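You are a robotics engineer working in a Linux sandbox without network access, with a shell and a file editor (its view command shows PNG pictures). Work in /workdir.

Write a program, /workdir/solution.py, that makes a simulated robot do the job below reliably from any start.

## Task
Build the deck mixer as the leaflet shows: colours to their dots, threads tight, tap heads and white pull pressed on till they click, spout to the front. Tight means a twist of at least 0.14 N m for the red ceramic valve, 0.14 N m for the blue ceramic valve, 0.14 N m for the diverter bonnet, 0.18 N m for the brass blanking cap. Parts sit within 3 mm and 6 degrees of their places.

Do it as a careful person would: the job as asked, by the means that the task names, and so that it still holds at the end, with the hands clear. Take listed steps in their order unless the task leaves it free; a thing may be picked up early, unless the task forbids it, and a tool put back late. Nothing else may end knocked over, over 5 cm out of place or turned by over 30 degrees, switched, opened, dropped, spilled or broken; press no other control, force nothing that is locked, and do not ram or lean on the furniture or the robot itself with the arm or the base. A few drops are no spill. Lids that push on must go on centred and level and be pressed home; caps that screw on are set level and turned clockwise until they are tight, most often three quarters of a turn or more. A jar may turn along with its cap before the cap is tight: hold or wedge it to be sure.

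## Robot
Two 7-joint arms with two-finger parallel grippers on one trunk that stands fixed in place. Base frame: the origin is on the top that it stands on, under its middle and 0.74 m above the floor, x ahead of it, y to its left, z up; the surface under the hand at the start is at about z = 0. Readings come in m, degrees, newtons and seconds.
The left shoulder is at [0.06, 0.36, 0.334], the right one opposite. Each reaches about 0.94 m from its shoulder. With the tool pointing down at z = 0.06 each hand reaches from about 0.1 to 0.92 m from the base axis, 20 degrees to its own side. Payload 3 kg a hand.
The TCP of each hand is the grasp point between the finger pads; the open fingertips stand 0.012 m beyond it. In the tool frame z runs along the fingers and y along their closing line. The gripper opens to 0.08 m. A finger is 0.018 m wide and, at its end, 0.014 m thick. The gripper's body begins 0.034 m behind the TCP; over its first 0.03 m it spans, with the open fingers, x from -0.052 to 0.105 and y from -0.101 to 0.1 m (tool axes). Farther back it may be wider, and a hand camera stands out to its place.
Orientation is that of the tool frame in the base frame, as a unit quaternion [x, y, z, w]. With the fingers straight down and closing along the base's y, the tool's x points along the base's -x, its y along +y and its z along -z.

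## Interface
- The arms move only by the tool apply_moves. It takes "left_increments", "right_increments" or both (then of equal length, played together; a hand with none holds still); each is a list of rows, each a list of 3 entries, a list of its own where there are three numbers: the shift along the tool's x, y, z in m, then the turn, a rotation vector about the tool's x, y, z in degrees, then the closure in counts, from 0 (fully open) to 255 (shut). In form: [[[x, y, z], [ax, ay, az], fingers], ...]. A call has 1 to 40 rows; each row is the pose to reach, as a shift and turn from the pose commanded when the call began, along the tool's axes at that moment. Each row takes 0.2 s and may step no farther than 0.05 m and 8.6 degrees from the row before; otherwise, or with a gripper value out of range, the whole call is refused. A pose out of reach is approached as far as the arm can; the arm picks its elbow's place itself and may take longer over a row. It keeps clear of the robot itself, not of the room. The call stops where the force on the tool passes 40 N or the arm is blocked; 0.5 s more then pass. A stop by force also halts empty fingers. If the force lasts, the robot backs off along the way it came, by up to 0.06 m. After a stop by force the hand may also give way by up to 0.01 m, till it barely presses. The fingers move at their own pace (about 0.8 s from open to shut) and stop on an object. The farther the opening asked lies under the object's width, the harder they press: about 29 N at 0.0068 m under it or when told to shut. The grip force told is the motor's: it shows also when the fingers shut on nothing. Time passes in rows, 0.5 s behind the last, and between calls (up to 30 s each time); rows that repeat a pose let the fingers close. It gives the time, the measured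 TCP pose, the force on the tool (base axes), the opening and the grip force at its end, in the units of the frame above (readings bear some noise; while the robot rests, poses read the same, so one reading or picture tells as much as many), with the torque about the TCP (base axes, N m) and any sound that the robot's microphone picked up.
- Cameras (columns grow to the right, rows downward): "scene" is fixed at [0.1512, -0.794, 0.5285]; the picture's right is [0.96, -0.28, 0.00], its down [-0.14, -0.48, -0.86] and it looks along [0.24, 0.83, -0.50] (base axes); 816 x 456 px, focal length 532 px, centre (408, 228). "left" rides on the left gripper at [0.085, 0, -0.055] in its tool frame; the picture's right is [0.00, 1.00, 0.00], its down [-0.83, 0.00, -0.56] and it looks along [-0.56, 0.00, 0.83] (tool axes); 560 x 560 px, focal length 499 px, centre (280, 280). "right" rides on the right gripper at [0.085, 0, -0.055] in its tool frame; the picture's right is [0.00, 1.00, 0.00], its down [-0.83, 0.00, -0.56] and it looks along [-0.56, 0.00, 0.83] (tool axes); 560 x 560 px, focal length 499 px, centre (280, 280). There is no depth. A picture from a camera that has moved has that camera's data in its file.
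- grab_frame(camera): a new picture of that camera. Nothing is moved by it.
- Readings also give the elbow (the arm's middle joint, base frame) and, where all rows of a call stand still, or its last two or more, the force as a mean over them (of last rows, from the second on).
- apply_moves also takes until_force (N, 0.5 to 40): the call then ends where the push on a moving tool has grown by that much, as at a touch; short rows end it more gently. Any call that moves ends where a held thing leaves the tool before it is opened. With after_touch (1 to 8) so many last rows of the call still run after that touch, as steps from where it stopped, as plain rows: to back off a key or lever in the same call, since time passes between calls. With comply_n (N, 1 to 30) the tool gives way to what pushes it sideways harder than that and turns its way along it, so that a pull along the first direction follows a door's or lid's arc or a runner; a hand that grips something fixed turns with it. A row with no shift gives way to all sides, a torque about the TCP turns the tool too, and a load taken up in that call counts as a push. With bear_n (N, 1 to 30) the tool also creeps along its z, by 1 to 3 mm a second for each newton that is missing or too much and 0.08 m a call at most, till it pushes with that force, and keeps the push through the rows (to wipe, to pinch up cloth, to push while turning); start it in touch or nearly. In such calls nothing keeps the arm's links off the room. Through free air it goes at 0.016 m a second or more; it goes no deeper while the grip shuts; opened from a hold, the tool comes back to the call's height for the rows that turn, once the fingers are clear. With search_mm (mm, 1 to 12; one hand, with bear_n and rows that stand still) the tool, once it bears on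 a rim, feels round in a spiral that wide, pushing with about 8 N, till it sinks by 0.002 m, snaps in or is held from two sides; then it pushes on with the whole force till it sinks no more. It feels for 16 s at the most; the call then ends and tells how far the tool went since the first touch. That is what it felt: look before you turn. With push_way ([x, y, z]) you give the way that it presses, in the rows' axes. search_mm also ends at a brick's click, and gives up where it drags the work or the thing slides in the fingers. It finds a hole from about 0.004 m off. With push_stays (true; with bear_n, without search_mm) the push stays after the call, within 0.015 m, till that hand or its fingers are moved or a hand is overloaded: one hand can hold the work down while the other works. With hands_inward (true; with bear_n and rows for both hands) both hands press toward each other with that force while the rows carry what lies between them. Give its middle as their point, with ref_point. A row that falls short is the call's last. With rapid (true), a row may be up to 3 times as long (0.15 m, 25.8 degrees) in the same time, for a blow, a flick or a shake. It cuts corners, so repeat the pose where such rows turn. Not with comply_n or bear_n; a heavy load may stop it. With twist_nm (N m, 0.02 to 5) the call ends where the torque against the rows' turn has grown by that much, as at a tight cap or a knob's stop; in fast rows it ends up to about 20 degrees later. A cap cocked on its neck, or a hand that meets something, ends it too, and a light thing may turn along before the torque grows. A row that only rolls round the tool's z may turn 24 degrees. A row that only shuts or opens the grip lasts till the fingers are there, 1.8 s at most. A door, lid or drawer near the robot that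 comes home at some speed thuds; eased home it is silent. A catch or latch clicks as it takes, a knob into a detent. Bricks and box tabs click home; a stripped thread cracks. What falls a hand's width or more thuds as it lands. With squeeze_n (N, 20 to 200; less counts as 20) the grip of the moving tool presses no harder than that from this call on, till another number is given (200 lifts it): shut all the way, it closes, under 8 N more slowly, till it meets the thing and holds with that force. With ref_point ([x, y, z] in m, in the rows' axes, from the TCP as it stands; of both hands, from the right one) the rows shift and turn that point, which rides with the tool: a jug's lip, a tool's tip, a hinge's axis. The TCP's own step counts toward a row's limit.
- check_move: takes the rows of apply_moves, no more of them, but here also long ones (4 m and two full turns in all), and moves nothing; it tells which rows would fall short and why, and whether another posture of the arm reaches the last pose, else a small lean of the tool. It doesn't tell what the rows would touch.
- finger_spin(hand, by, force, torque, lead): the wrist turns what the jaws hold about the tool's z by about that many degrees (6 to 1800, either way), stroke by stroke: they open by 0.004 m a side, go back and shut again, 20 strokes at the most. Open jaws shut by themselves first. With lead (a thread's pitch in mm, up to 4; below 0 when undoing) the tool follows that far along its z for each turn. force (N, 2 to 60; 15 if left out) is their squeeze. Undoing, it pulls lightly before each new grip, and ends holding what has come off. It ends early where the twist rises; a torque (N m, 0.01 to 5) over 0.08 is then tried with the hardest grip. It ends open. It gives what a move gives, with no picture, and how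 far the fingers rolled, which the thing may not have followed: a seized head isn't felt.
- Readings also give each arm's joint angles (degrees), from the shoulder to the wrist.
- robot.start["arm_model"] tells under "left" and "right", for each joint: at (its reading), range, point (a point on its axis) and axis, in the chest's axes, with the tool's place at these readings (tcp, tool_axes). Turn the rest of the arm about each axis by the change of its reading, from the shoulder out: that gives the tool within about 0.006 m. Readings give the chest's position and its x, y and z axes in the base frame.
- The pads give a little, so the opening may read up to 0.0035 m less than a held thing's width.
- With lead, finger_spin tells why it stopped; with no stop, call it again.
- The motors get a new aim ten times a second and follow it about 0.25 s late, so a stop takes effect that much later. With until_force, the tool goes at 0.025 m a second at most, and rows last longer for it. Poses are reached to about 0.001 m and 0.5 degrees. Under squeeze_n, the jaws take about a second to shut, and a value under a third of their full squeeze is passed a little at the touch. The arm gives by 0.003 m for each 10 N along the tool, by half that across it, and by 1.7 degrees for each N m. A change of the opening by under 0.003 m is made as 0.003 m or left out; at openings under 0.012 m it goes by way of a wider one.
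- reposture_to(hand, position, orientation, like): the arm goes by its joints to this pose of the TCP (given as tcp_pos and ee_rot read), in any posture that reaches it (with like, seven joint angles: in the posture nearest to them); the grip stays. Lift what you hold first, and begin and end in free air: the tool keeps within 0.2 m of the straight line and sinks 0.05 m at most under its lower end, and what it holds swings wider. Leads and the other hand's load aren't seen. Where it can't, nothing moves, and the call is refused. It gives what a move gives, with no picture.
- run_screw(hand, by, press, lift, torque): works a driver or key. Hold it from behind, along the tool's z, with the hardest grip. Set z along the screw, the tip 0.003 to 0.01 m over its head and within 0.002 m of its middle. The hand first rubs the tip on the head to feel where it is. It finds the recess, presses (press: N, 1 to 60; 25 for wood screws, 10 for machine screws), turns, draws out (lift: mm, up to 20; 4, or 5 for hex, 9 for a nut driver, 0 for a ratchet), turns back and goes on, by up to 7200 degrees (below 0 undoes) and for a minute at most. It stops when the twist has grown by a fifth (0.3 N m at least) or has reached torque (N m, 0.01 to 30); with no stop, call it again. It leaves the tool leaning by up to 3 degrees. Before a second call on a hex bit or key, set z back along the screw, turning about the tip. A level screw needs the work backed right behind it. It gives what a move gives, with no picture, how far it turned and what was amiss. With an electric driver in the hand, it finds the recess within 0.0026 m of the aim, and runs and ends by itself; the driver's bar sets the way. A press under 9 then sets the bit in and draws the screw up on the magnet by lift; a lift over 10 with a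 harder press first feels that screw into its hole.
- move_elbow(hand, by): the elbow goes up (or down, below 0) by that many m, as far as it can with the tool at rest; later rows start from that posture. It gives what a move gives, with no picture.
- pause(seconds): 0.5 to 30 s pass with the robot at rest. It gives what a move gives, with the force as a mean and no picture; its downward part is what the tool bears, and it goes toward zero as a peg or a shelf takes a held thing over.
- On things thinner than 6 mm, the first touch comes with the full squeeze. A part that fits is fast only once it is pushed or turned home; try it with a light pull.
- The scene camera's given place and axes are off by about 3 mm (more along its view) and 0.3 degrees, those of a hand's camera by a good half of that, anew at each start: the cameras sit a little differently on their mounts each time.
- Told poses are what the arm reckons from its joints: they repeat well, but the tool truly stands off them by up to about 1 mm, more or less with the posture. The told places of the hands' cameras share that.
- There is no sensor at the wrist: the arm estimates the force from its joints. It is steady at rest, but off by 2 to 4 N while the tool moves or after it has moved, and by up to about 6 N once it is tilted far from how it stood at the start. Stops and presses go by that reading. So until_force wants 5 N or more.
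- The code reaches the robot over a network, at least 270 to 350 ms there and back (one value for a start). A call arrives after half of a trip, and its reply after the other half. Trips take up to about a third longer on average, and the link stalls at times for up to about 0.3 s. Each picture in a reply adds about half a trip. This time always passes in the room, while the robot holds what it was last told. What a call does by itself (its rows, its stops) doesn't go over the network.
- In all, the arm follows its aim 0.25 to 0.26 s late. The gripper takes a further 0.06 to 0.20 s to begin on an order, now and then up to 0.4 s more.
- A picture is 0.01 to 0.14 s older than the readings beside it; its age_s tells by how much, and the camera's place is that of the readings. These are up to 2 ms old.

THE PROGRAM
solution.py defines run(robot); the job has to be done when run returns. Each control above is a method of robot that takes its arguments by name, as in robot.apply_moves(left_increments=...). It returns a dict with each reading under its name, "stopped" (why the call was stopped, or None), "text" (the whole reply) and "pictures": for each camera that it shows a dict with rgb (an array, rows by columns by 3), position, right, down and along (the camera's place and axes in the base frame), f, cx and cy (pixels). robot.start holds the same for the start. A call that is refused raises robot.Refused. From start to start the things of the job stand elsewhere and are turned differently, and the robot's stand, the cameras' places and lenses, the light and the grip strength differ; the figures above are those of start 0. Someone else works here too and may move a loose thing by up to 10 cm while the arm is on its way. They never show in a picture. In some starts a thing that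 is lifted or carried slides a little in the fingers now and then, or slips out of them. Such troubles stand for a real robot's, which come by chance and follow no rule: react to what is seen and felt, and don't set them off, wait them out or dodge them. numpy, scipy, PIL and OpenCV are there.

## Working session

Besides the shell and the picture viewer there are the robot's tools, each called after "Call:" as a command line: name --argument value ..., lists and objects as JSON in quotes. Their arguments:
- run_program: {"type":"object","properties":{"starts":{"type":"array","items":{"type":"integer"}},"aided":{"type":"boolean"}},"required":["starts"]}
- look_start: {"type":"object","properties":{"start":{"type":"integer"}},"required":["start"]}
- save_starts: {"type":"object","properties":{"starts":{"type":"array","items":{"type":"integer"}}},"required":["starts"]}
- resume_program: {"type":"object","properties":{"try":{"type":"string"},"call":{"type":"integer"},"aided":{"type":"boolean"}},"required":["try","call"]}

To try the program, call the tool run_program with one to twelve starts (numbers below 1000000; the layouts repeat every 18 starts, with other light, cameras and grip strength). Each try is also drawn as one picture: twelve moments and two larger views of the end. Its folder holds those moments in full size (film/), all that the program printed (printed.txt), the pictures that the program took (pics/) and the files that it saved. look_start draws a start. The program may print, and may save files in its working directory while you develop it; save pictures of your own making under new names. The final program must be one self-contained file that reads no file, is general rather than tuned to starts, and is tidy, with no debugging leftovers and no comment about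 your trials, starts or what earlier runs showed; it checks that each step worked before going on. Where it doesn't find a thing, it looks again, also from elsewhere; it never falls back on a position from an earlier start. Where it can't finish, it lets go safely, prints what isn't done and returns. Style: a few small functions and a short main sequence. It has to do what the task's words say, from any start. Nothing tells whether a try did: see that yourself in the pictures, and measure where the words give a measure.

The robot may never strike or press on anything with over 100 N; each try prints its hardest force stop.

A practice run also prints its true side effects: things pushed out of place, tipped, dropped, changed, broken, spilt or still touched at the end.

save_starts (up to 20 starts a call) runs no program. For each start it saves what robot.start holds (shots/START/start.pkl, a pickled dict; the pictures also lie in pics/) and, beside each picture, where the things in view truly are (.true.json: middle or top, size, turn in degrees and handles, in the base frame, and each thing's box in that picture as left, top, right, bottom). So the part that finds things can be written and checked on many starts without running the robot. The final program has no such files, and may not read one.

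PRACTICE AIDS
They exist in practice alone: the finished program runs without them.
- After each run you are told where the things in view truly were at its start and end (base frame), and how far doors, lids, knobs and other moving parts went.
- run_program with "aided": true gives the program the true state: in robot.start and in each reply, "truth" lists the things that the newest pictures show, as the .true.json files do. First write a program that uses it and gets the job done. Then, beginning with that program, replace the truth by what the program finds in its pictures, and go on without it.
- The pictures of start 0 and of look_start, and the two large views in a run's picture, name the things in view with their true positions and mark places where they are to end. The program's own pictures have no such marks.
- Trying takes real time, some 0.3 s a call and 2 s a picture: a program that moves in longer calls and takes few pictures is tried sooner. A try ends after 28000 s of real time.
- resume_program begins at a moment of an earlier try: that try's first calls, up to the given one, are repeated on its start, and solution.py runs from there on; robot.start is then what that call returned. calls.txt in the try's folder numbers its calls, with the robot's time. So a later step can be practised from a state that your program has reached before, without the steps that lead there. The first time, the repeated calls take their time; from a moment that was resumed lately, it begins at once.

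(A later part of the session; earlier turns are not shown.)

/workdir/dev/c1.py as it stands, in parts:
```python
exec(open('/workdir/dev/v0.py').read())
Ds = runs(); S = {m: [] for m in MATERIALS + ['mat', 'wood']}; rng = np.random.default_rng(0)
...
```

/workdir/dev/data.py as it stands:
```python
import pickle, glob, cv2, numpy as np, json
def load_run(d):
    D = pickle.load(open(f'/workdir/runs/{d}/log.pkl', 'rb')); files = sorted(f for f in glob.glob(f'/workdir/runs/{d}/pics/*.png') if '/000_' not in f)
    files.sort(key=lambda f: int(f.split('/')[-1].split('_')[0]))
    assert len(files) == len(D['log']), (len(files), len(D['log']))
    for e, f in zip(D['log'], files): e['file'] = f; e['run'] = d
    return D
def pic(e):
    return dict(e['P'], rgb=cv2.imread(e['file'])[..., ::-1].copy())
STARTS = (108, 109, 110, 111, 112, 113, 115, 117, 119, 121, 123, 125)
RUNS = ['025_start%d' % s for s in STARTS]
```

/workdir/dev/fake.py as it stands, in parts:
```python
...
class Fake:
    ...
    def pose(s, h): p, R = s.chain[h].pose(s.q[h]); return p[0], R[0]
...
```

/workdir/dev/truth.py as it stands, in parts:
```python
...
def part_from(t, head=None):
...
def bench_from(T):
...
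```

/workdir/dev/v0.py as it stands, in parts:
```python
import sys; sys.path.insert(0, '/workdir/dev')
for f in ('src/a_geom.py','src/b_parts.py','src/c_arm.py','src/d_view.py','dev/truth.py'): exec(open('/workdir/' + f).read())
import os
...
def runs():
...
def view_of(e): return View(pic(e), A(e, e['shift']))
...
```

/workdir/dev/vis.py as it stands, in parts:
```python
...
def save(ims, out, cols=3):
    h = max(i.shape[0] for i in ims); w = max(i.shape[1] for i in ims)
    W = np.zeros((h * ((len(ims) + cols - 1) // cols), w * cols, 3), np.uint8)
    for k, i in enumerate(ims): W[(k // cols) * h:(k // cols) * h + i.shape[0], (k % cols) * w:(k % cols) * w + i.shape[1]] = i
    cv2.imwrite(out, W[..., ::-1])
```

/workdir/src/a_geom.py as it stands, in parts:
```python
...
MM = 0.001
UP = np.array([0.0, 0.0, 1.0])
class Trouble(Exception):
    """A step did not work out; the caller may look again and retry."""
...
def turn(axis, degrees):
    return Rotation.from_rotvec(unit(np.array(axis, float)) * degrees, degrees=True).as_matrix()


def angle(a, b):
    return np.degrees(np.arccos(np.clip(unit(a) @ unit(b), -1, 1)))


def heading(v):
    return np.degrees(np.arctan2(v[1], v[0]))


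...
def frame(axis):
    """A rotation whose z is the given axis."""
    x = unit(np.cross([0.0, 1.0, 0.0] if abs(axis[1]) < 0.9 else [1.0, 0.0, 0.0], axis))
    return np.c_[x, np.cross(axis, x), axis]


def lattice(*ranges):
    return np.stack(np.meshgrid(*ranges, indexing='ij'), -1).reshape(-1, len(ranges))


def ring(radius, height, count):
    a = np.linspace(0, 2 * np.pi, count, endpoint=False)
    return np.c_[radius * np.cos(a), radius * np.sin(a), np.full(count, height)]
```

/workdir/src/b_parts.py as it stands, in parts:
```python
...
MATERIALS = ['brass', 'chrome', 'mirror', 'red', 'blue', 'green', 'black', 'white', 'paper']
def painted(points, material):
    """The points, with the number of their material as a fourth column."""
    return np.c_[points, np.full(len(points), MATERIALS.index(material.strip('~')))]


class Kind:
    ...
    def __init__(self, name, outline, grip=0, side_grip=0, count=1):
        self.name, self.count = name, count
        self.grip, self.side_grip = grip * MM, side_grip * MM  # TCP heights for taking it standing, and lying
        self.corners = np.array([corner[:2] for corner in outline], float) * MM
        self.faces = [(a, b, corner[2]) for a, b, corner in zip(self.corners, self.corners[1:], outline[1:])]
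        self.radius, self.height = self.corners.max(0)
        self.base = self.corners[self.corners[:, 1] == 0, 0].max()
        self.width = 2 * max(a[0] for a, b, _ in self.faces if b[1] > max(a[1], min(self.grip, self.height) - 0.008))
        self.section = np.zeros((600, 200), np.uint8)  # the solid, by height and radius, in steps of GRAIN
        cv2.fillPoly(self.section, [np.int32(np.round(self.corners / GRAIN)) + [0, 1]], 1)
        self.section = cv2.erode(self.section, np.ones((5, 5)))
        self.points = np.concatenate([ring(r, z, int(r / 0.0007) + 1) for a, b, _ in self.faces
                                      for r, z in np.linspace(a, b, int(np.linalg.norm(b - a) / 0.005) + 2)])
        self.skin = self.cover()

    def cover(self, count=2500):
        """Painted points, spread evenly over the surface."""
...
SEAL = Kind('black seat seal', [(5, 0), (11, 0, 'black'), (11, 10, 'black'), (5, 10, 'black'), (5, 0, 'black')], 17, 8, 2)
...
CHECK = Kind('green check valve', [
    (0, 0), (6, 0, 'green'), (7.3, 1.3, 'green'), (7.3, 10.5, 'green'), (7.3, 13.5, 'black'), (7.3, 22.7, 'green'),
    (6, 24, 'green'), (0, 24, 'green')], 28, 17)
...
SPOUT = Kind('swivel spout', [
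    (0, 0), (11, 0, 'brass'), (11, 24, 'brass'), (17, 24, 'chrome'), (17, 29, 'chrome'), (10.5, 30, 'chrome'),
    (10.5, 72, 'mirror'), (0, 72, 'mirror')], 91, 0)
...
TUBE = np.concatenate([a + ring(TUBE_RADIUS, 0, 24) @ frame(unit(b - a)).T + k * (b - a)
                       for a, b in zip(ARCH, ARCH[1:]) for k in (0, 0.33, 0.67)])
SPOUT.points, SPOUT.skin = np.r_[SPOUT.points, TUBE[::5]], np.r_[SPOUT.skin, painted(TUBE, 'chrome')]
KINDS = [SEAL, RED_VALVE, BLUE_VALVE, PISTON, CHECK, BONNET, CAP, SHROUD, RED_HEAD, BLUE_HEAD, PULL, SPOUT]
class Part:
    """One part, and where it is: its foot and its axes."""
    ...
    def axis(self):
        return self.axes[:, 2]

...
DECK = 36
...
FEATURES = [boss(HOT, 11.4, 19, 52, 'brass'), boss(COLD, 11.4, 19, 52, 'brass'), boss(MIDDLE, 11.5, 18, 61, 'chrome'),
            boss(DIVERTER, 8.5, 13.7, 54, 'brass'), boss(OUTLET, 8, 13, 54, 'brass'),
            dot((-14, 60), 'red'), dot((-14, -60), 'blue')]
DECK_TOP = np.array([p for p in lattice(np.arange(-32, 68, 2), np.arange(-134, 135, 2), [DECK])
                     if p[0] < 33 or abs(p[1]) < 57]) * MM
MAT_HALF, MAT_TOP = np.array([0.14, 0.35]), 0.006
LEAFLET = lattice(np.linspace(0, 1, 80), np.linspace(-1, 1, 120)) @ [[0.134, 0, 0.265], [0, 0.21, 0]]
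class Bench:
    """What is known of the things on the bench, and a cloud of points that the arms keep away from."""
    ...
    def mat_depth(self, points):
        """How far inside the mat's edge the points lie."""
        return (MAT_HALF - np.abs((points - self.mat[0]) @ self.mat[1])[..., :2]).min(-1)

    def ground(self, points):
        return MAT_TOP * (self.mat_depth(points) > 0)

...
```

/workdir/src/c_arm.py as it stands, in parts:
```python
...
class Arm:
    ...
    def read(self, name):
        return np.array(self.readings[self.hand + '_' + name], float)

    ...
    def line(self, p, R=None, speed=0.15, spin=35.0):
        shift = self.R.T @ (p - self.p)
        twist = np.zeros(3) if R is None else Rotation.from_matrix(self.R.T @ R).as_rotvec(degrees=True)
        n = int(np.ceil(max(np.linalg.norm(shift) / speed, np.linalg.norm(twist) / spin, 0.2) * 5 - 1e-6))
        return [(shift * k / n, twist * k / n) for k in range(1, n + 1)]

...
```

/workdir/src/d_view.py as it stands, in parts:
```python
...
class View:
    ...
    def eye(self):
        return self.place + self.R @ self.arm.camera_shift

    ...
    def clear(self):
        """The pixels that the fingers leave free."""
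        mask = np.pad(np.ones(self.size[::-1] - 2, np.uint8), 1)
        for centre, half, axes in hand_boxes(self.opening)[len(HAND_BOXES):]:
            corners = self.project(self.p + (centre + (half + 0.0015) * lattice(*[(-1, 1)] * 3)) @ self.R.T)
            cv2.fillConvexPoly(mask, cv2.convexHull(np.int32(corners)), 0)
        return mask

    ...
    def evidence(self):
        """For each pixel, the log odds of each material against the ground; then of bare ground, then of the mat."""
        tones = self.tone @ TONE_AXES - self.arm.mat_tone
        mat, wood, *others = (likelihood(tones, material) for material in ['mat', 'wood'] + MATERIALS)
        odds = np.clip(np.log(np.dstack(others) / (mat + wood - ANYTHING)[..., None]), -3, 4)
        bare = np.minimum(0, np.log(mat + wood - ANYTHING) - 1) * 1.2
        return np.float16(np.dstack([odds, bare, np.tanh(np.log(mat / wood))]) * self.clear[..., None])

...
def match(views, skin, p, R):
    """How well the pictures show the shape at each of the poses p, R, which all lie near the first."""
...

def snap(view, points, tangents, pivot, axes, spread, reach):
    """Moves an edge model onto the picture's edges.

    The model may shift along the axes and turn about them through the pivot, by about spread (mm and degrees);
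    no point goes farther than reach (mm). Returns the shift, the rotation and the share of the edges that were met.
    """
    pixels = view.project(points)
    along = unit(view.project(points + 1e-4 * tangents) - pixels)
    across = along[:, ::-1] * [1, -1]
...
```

View /tmp/a.png

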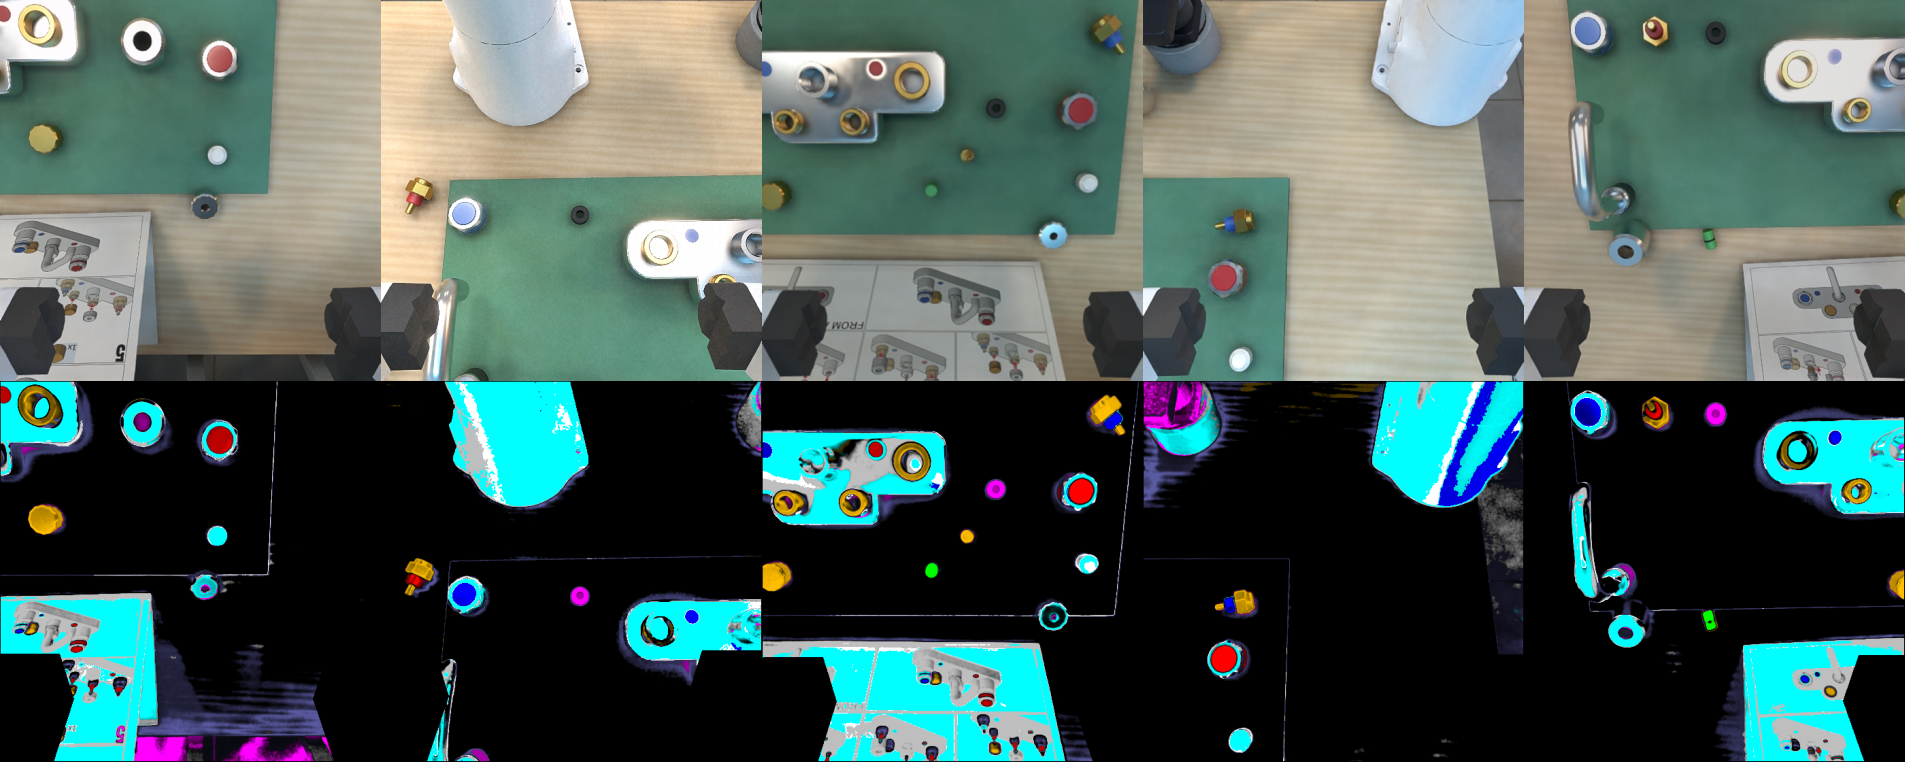

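```bash
cd /workdir; python3 - <<'E'
s=open('src/d_view.py').read()
s=s.replace('''def snap(view''','''TRIALS = np.random.default_rng(0).normal(size=(120, 6)) * np.linspace(0, 1.3, 120)[:, None]
TRIALS[::2, 3:5] = 0


def search(views, skin, pivot, p, R, spread, settle=None):
    """Feels for the best match, shifting the shape and turning it about its pivot by about spread (mm and degrees).

    settle(p, R) gives the heights at which the poses rest; low ones are then preferred. Returns the score and the pose.
    """
    for scale in (1, 0.7, 0.5, 0.35, 0.25, 0.15):
        steps = np.r_[TRIALS, -TRIALS[1:]] * spread * scale
        Rs = Rotation.from_rotvec(steps[:, 3:], degrees=True).as_matrix() @ R
        ps = p + R @ pivot + steps[:, :3] * MM - Rs @ pivot
        if settle:
            ps[:, 2] = settle(ps, Rs)
        scores = match(views, skin, ps, Rs)
        best = np.argmax(scores - bool(settle) * 25 * abs(scores[0]) * (ps + Rs @ pivot)[:, 2])
        p, R = ps[best], Rs[best]
    return scores[best], p, R


def snap(view''')
open('src/d_view.py','w').write(s)
s=open('src/b_parts.py').read()
s=s.replace("SPOUT.points, SPOUT.skin = np.r_[SPOUT.points, TUBE[::5]], np.r_[SPOUT.skin, painted(TUBE, 'chrome')]","SPOUT.points = np.r_[SPOUT.points, TUBE[::5]]\nSPOUT.skin = np.r_[SPOUT.skin[SPOUT.skin[:, 2] > 0.023], painted(TUBE, 'chrome')]")
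s=s.replace("        self.skin = self.cover()\n","        self.hull = np.concatenate([ring(r, z, 20) for r, z in self.corners if r > 0])\n        self.skin = self.cover()\n")
open('src/b_parts.py','w').write(s)
E
cat > src/e_find.py <<'E'


# ------------------------------------------------------------------ finding things

PITCH = 0.002
PLAN = np.stack(np.meshgrid(np.arange(-0.03, 0.66, PITCH), np.arange(-0.7, 0.7, PITCH), 0, indexing='ij'), -1)[:, :, 0]
BARE, MAT = len(MATERIALS), len(MATERIALS) + 1
PLANAR = np.array([1, 1, 0, 0, 0, 0.2])


def overhead(views, channel, height):
    """A plan of the bench: the evidence at this height, as a mean over the views that see each place."""
    total = count = 0
    for view in views:
        cells = view.cells(PLAN + UP * height)
        total, count = total + np.float32(view.evidence[(*cells, channel)]), count + view.clear[cells]
    return total / np.maximum(count, 1)


def disc(diameter):
    return cv2.getStructuringElement(cv2.MORPH_ELLIPSE, (int(diameter / PITCH) | 1,) * 2)


def largest_patch(mask):
    labels, stats = cv2.connectedComponentsWithStats(cv2.morphologyEx(np.uint8(mask), cv2.MORPH_OPEN, disc(0.01)))[1:3]
    if len(stats) < 2:
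        raise Trouble('the mat or the mixer body is not in view')
    return PLAN[labels == 1 + stats[1:, cv2.CC_STAT_AREA].argmax()]


def best_views(views, point, count=4):
    """The views that have the point in plain sight, the most central first."""
    around = point + ring(0.012, 0, 4)
    return sorted((view for view in views if view.clear[view.cells(around)].all()),
                  key=lambda view: angle(point - view.eye, view.axes[2]))[:count]


def find_mat(views):
    box = cv2.boxPoints(cv2.minAreaRect(np.float32(largest_patch(overhead(views, MAT, MAT_TOP) > 0)[:, :2])))
    short, long = sorted((box[1] - box[0], box[2] - box[1]), key=np.linalg.norm)
    if np.abs([np.linalg.norm(short), np.linalg.norm(long)] - 2 * MAT_HALF).max() > 0.03:
        raise Trouble('the mat is not wholly in view')
    return np.r_[box.mean(0), 0], turn(UP, heading(short * np.sign(short[0])))


def find_body(views, bench):
    blob = largest_patch((overhead(views, MAT, DECK * MM) < 0.3) & (bench.mat_depth(PLAN) > 0.02))
    skin = np.concatenate([part.skin for part in FEATURES + bench.fitted] + [painted(DECK_TOP - UP * MM, 'chrome')])
    yaw = heading(np.linalg.svd(blob - blob.mean(0), full_matrices=False)[2][0])
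    pivot, views = DECK_TOP.mean(0) * [1, 1, 0], best_views(views, blob.mean(0), 6)
    return max((search(views, skin, pivot, blob.mean(0) - R @ pivot, R, 8 * PLANAR)
                for R in (turn(UP, yaw - 90), turn(UP, yaw + 90))), key=lambda found: found[0])[1:]


def find_leaflet(views, bench):
    """The leaflet's lower edge; it leans somewhere behind the mat."""
    skin, (centre, R) = painted(LEAFLET, 'paper'), bench.mat
    places = centre + lattice(np.arange(0.14, 0.3, 0.02), np.arange(-0.3, 0.31, 0.03), [0]) @ R.T
    places = places[np.argsort(np.linalg.norm(places - places.mean(0), axis=1))]
    p = places[match(views, skin, places, np.tile(R, (len(places), 1, 1))).argmax()]
    return search(views, skin, np.zeros(3), p, R, 15 * PLANAR)[1:]


def small_things(views, bench):
    """Places where something no wider than a part stands out from the ground, away from the body and the leaflet."""
    filled = np.max([-overhead(views, BARE, height) for height in (0.008, 0.018, 0.028, 0.04)], 0)
    filled = cv2.GaussianBlur(filled, (0, 0), 2)
    small = cv2.GaussianBlur(cv2.morphologyEx(filled, cv2.MORPH_TOPHAT, disc(0.07)), (0, 0), 2)
    peaks = (small >= cv2.dilate(small, disc(0.036))) & (small > 0.45)
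    places = PLAN[peaks][np.argsort(-small[peaks])]
    fixed = cKDTree(np.r_[bench.body[0] + DECK_TOP @ bench.body[1].T, bench.leaflet[0] + LEAFLET @ bench.leaflet[1].T][:, :2])
    return places[fixed.query(places[:, :2])[0] > 0.004][:40]


def resting_height(bench, kind, p, R):
    points = p[:, None] + (kind.points[::3] if kind is SPOUT else kind.hull) @ np.swapaxes(R, 1, 2)
    return p[:, 2] + (bench.ground(points) - points[..., 2]).max(1)


def settled(views, bench, part, spread):
    """The part where it rests on the ground and matches the pictures best, and its score."""
    kind = part.kind
    score, foot, axes = search(views, kind.skin, UP * kind.height / 2, part.foot, part.axes, np.array(spread),
                               lambda p, R: resting_height(bench, kind, p, R))
    part = Part(kind, foot, axes)
    if kind is not SPOUT and min(part.tilt, 180 - part.tilt) < 30 and abs(bench.mat_depth(part.middle)) > kind.radius + 0.002:
        axes = frame(UP * np.sign(part.axis[2]))
        foot = part.middle - axes[:, 2] * kind.height / 2
        part = Part(kind, np.r_[foot[:2], resting_height(bench, kind, foot[None], axes[None])], axes)
    return score, part


def attitudes(kind):
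    """The ways in which a part may rest: standing, upside down, or lying in any direction."""
    round_about = [turn(UP, yaw) for yaw in range(0, 360, 30)]
    if kind is SPOUT:
        return [R @ turn([1, 0, 0], roll) for R in round_about for roll in (0, 90, -90)]
    return [np.eye(3), turn([1, 0, 0], 180)][:1 + (kind not in (SEAL, CHECK))] + [R @ turn([0, 1, 0], 90) for R in round_about]


def candidates(views, bench, place, kinds, count=4):
    """What may rest at about this place: (score, part) for the most likely kinds and attitudes, the best first."""
    shifts = lattice(*[[0, -4, 4, -8, 8, -12, 12]] * 2, [0]) * MM
    views, rough = best_views(views, place + UP * 0.015), []
    for kind in kinds if views else ():
        for R in attitudes(kind):
            p, Rs = place + shifts - R[:, 2] * kind.height / 2, np.tile(R, (len(shifts), 1, 1))
            p[:, 2] = resting_height(bench, kind, p[:1], Rs[:1])
            scores = match(views[:3], kind.skin, p, Rs)
            rough.append((scores.max(), Part(kind, p[scores.argmax()], R)))
    rough.sort(key=lambda found: -found[0])
    rough = [part for i, (score, part) in enumerate(rough) if score > 100 and
             sum(other.kind is part.kind for _, other in rough[:i]) < 2][:count]
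    return sorted((settled(views, bench, part, (3, 3, 0, 10, 10, 12)) for part in rough), key=lambda found: -found[0])


def find_parts(views, bench, wanted):
    """The wanted kinds' parts, as far as they are seen; the best matches claim their kinds and places first."""
    kinds = [kind for kind in KINDS if kind in wanted]
    found, parts = [pair for place in small_things(views, bench) for pair in candidates(views, bench, place, kinds)], []
    for score, part in sorted(found, key=lambda pair: -pair[0]):
        apart = all(np.linalg.norm((part.middle - other.middle)[:2]) > 0.8 * (part.kind.radius + other.kind.radius) for other in parts)
        if apart and sum(other.kind is part.kind for other in parts) < wanted.count(part.kind):
            part.score = score
            parts.append(part)
    return parts
E
sed -i "s#'src/d_view.py',#'src/d_view.py','src/e_find.py',#" dev/v0.py
cat > dev/s1.py <<'E'
exec(open('/workdir/dev/v0.py').read())
Ds = runs(); out = {}
for k in map(int, sys.argv[1:]):
    D = Ds[k]; t0 = time.process_time(); T = [t for e in D['log'][:12] for t in e['truth']]; tb = bench_from(T)
    views = [view_of(e) for e in D['log'][:12]]; b = Bench(); b.mat = find_mat(views); b.body = find_body(views, b); b.leaflet = find_leaflet(views, b)
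    print(RUNS[k], ' '.join('%s %s %.1f' % (n, ((getattr(b, n)[0] - getattr(tb, n)[0]) / MM)[:2].round(1), heading(getattr(b, n)[1][:, 0]) - heading(getattr(tb, n)[1][:, 0])) for n in ('mat', 'body', 'leaflet')), 't %.0f' % (time.process_time() - t0), 'seeds', len(small_things(views, b)))
    parts = find_parts(views, b, [kd for kd in KINDS for _ in range(kd.count)]); line = []
    for p in sorted(parts, key=lambda p: KINDS.index(p.kind)):
        t = min((t for t in T if t['name'] == p.kind.name and 'yaw' in t), key=lambda t: np.linalg.norm(t['centre'] - p.middle)); d = (p.middle - (part_from(t).middle if p.kind is SPOUT else t['centre'])) / MM
        bad = np.abs(d).max() > 3.5 or abs(p.tilt - t['tilt']) > 8
        line.append('%s:%d' % (p.kind.name.split()[-1][:3], p.score) + (' !!%s tilt %.0f/%.0f' % (d.round(0), p.tilt, t['tilt']) if bad else ''))
    print('   ', len(parts), ' '.join(line), 't %.0f' % (time.process_time() - t0))
E
export OMP_NUM_THREADS=1 OPENBLAS_NUM_THREADS=1; (timeout 550 python3 dev/s1.py 0 1 2 3 4 5 > /tmp/f1.txt 2>&1 & timeout 550 python3 dev/s1.py 6 7 8 9 10 11 > /tmp/f2.txt 2>&1; wait); cat /tmp/f1.txt /tmp/f2.txt
```

```text
025_start108 mat [0.8 0.4] 0.2 body [1.5 0.1] 0.5 leaflet [-17.3  -9.5] 0.9 t 4 seeds 40
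    14 sea:1657 sea:1623 val:2011 val:3373 pis:925 val:963 bon:3313 !![  48. -886.   -6.] tilt 0/0 cap:4044 shr:7558 !![336. -48.  -7.] tilt 0/0 shr:7016 !![-355.  497.   -7.] tilt 0/0 hea:4985 hea:5399 pul:2113 spo:19369 !![-472.  -68.  -26.] tilt 98/3 t 32
025_start109 mat [0.2 0.5] 0.5 body [1.5 0.2] 0.7 leaflet [-5.2  5.4] -1.5 t 4 seeds 40
    14 sea:1671 sea:1599 val:1797 val:3315 pis:1087 val:1066 bon:3651 cap:4354 shr:7293 !![  70. -237.   -1.] tilt 0/0 shr:6965 !![-106.  565.   -1.] tilt 180/0 hea:4838 !![-291. -195.   -6.] tilt 180/0 hea:5193 pul:2088 spo:18791 !![214. 125. -26.] tilt 97/3 t 31
025_start110 mat [-0.3 -0.2] -0.1 body [1.3 0.4] 0.0 leaflet [-10.7 -13.9] 2.2 t 4 seeds 40
    14 sea:1732 sea:1510 val:2859 val:2808 pis:805 val:1121 bon:2142 !![ 1. -0.  2.] tilt 0/14 cap:4210 shr:6892 !![-436.  108.   -1.] tilt 0/0 shr:6275 hea:5096 !![  93. -715.   -6.] tilt 180/0 hea:5369 pul:1985 !![-1.  0.  2.] tilt 90/0 spo:19062 !![198. 117. -26.] tilt 95/3 t 28
025_start111 mat [9.9 0.1] 0.2 body [ 1.  -0.1] 0.3 leaflet [-5.9  0.5] -1.1 t 3 seeds 40
    14 sea:1483 sea:1321 !![146. 471.  -6.] tilt 0/0 val:3234 val:3038 pis:1079 val:941 bon:3164 cap:4021 shr:7238 !![158. 111.  -3.] tilt 0/9 shr:6677 !![-120. -358.   -1.] tilt 0/0 hea:5040 hea:4049 pul:2107 !![-0. -0.  0.] tilt 180/0 spo:19384 !![230. 232. -25.] tilt 94/3 t 28
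025_start112 mat [ 0. -0.] 0.0 body [-0.2 -0.1] 0.1 leaflet [-1.7 -3.6] 3.0 t 3 seeds 40
    14 sea:1637 sea:1583 val:3543 val:3480 pis:874 val:1111 bon:2455 !![-1.  0.  4.] tilt 31/12 cap:4168 shr:6720 shr:6413 !![-217. -154.   -7.] tilt 0/0 hea:4042 !![-221. -668.   -6.] tilt 180/0 hea:4922 pul:2026 spo:17520 !![-427.  -67.  -26.] tilt 98/3 t 29
025_start113 mat [-0.3 -1. ] 0.2 body [ 1.5 -0.3] -0.0 leaflet [-15.  -14.4] 1.2 t 4 seeds 40
    14 sea:1627 sea:1608 val:3382 val:2719 pis:1063 val:922 bon:3701 cap:3784 shr:7145 !![-473.   12.   -1.] tilt 0/0 shr:6929 !![214. 224.  -1.] tilt 0/0 hea:4794 hea:5235 pul:2165 spo:17869 !![202. 495. -25.] tilt 91/3 t 29
025_start115 mat [-7.9 -0.8] 0.5 body [0.8 0.3] 0.4 leaflet [-8.8 -1.2] -0.7 t 4 seeds 40
    14 sea:1667 sea:1593 val:2771 val:3321 pis:1008 val:792 !![ 1. -0. -5.] tilt 12/0 bon:3497 cap:4157 shr:6548 !![ 174. -434.   -7.] tilt 0/0 shr:6403 hea:5077 hea:5310 pul:2000 !![0. 1. 2.] tilt 91/0 spo:17983 !![-473.  -67.  -26.] tilt 98/3 t 33
025_start117 mat [-3. -0.] 0.0 body [-0.5  0.1] 0.1 leaflet [ 4.  -0.8] -0.7 t 4 seeds 40
    14 sea:1374 sea:1315 val:3075 val:3281 pis:1077 val:1095 bon:2245 !![-2. -2.  3.] tilt 22/11 cap:3972 shr:6903 !![264. 346.  -1.] tilt 0/0 shr:6704 !![-426.  204.   -1.] tilt 0/0 hea:4996 hea:4564 !![ 145. -103.   -6.] tilt 180/0 pul:2074 !![1. 0. 2.] tilt 90/0 spo:19223 !![215. 188. -26.] tilt 98/3 t 31
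025_start119 mat [1. 1.] 0.0 body [1.3 1.5] 0.1 leaflet [-8.8  5.5] -1.1 t 4 seeds 40
    14 sea:1538 sea:1469 val:3461 val:3921 pis:855 val:889 bon:2900 cap:3803 shr:6855 !![-356.  -68.   -7.] tilt 0/0 shr:6231 hea:5102 hea:5030 pul:2037 spo:18574 !![225. 186. -26.] tilt 95/3 t 30
025_start121 mat [-1.  2.] 0.0 body [-0.2  0.3] -0.1 leaflet [-7.3  0.1] 0.4 t 3 seeds 40
    14 sea:1507 sea:1278 val:2542 val:3361 pis:1104 val:1009 bon:2642 cap:4012 shr:7093 !![-122. -379.   -1.] tilt 0/0 shr:6756 !![569. 231.   4.] tilt 90/0 hea:5022 hea:4633 !![129. -91.  -6.] tilt 180/0 pul:2134 spo:17859 !![205. 204. -25.] tilt 93/3 t 28
025_start123 mat [-1.7  0.1] 0.4 body [ 0.  -0.8] 0.8 leaflet [-9.6  0.5] 0.2 t 4 seeds 40
    14 sea:1632 sea:1595 val:1821 val:3409 pis:1065 val:989 bon:1369 !![-2. -0.  5.] tilt 38/16 cap:4013 shr:7123 !![  98. -207.   -1.] tilt 0/0 shr:6880 !![246. 191.  -1.] tilt 0/0 hea:5013 hea:5321 pul:2066 spo:17471 !![-359.  -16.  -26.] tilt 95/3 t 30
025_start125 mat [4.7 0.1] 0.2 body [-0.1  0.9] 0.4 leaflet [ 0.6 -6. ] 2.6 t 4 seeds 40
    14 sea:1632 sea:728 !![ 3. -1.  3.] tilt 107/32 val:1802 val:2911 pis:1069 !![ 1.  0. -5.] tilt 85/68 val:1086 !![-2. -1.  3.] tilt 106/90 bon:3428 cap:3901 shr:6823 !![  12. -315.   -3.] tilt 0/11 shr:6508 !![-270.  -87.   -7.] tilt 0/0 hea:4758 hea:4830 pul:2033 !![ 1. -1.  2.] tilt 90/0 spo:18979 !![-470.   -7.  -26.] tilt 98/3 t 28
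```

```bash
cd /workdir; cat > /tmp/q.py <<'E'
exec(open('/workdir/dev/v0.py').read())
Ds=runs(); ims=[]
for k in (0,3,4,11):
    D=Ds[k]; T = [t for e in D['log'][:12] for t in e['truth']]; b = bench_from(T); views = [view_of(e) for e in D['log'][:12]]
    filled = np.max([-overhead(views, BARE, height) for height in (0.008, 0.018, 0.028, 0.04)], 0)
    im=np.uint8(np.clip(np.dstack([filled/3,filled/3+0.2*np.clip(overhead(views,MAT,0.006),0,1),filled/3+0.4*np.clip(-overhead(views,MAT,0.0),0,1)])*255,0,255)).copy()
    for p in small_things(views,b): cv2.circle(im,(int((p[1]+0.7)/PITCH),int((p[0]+0.03)/PITCH)),3,(255,0,0),-1)
    ims.append(im)
vis.save(ims,'/tmp/a.png',2)
E
python3 /tmp/q.py
```

```text
(no output)
```

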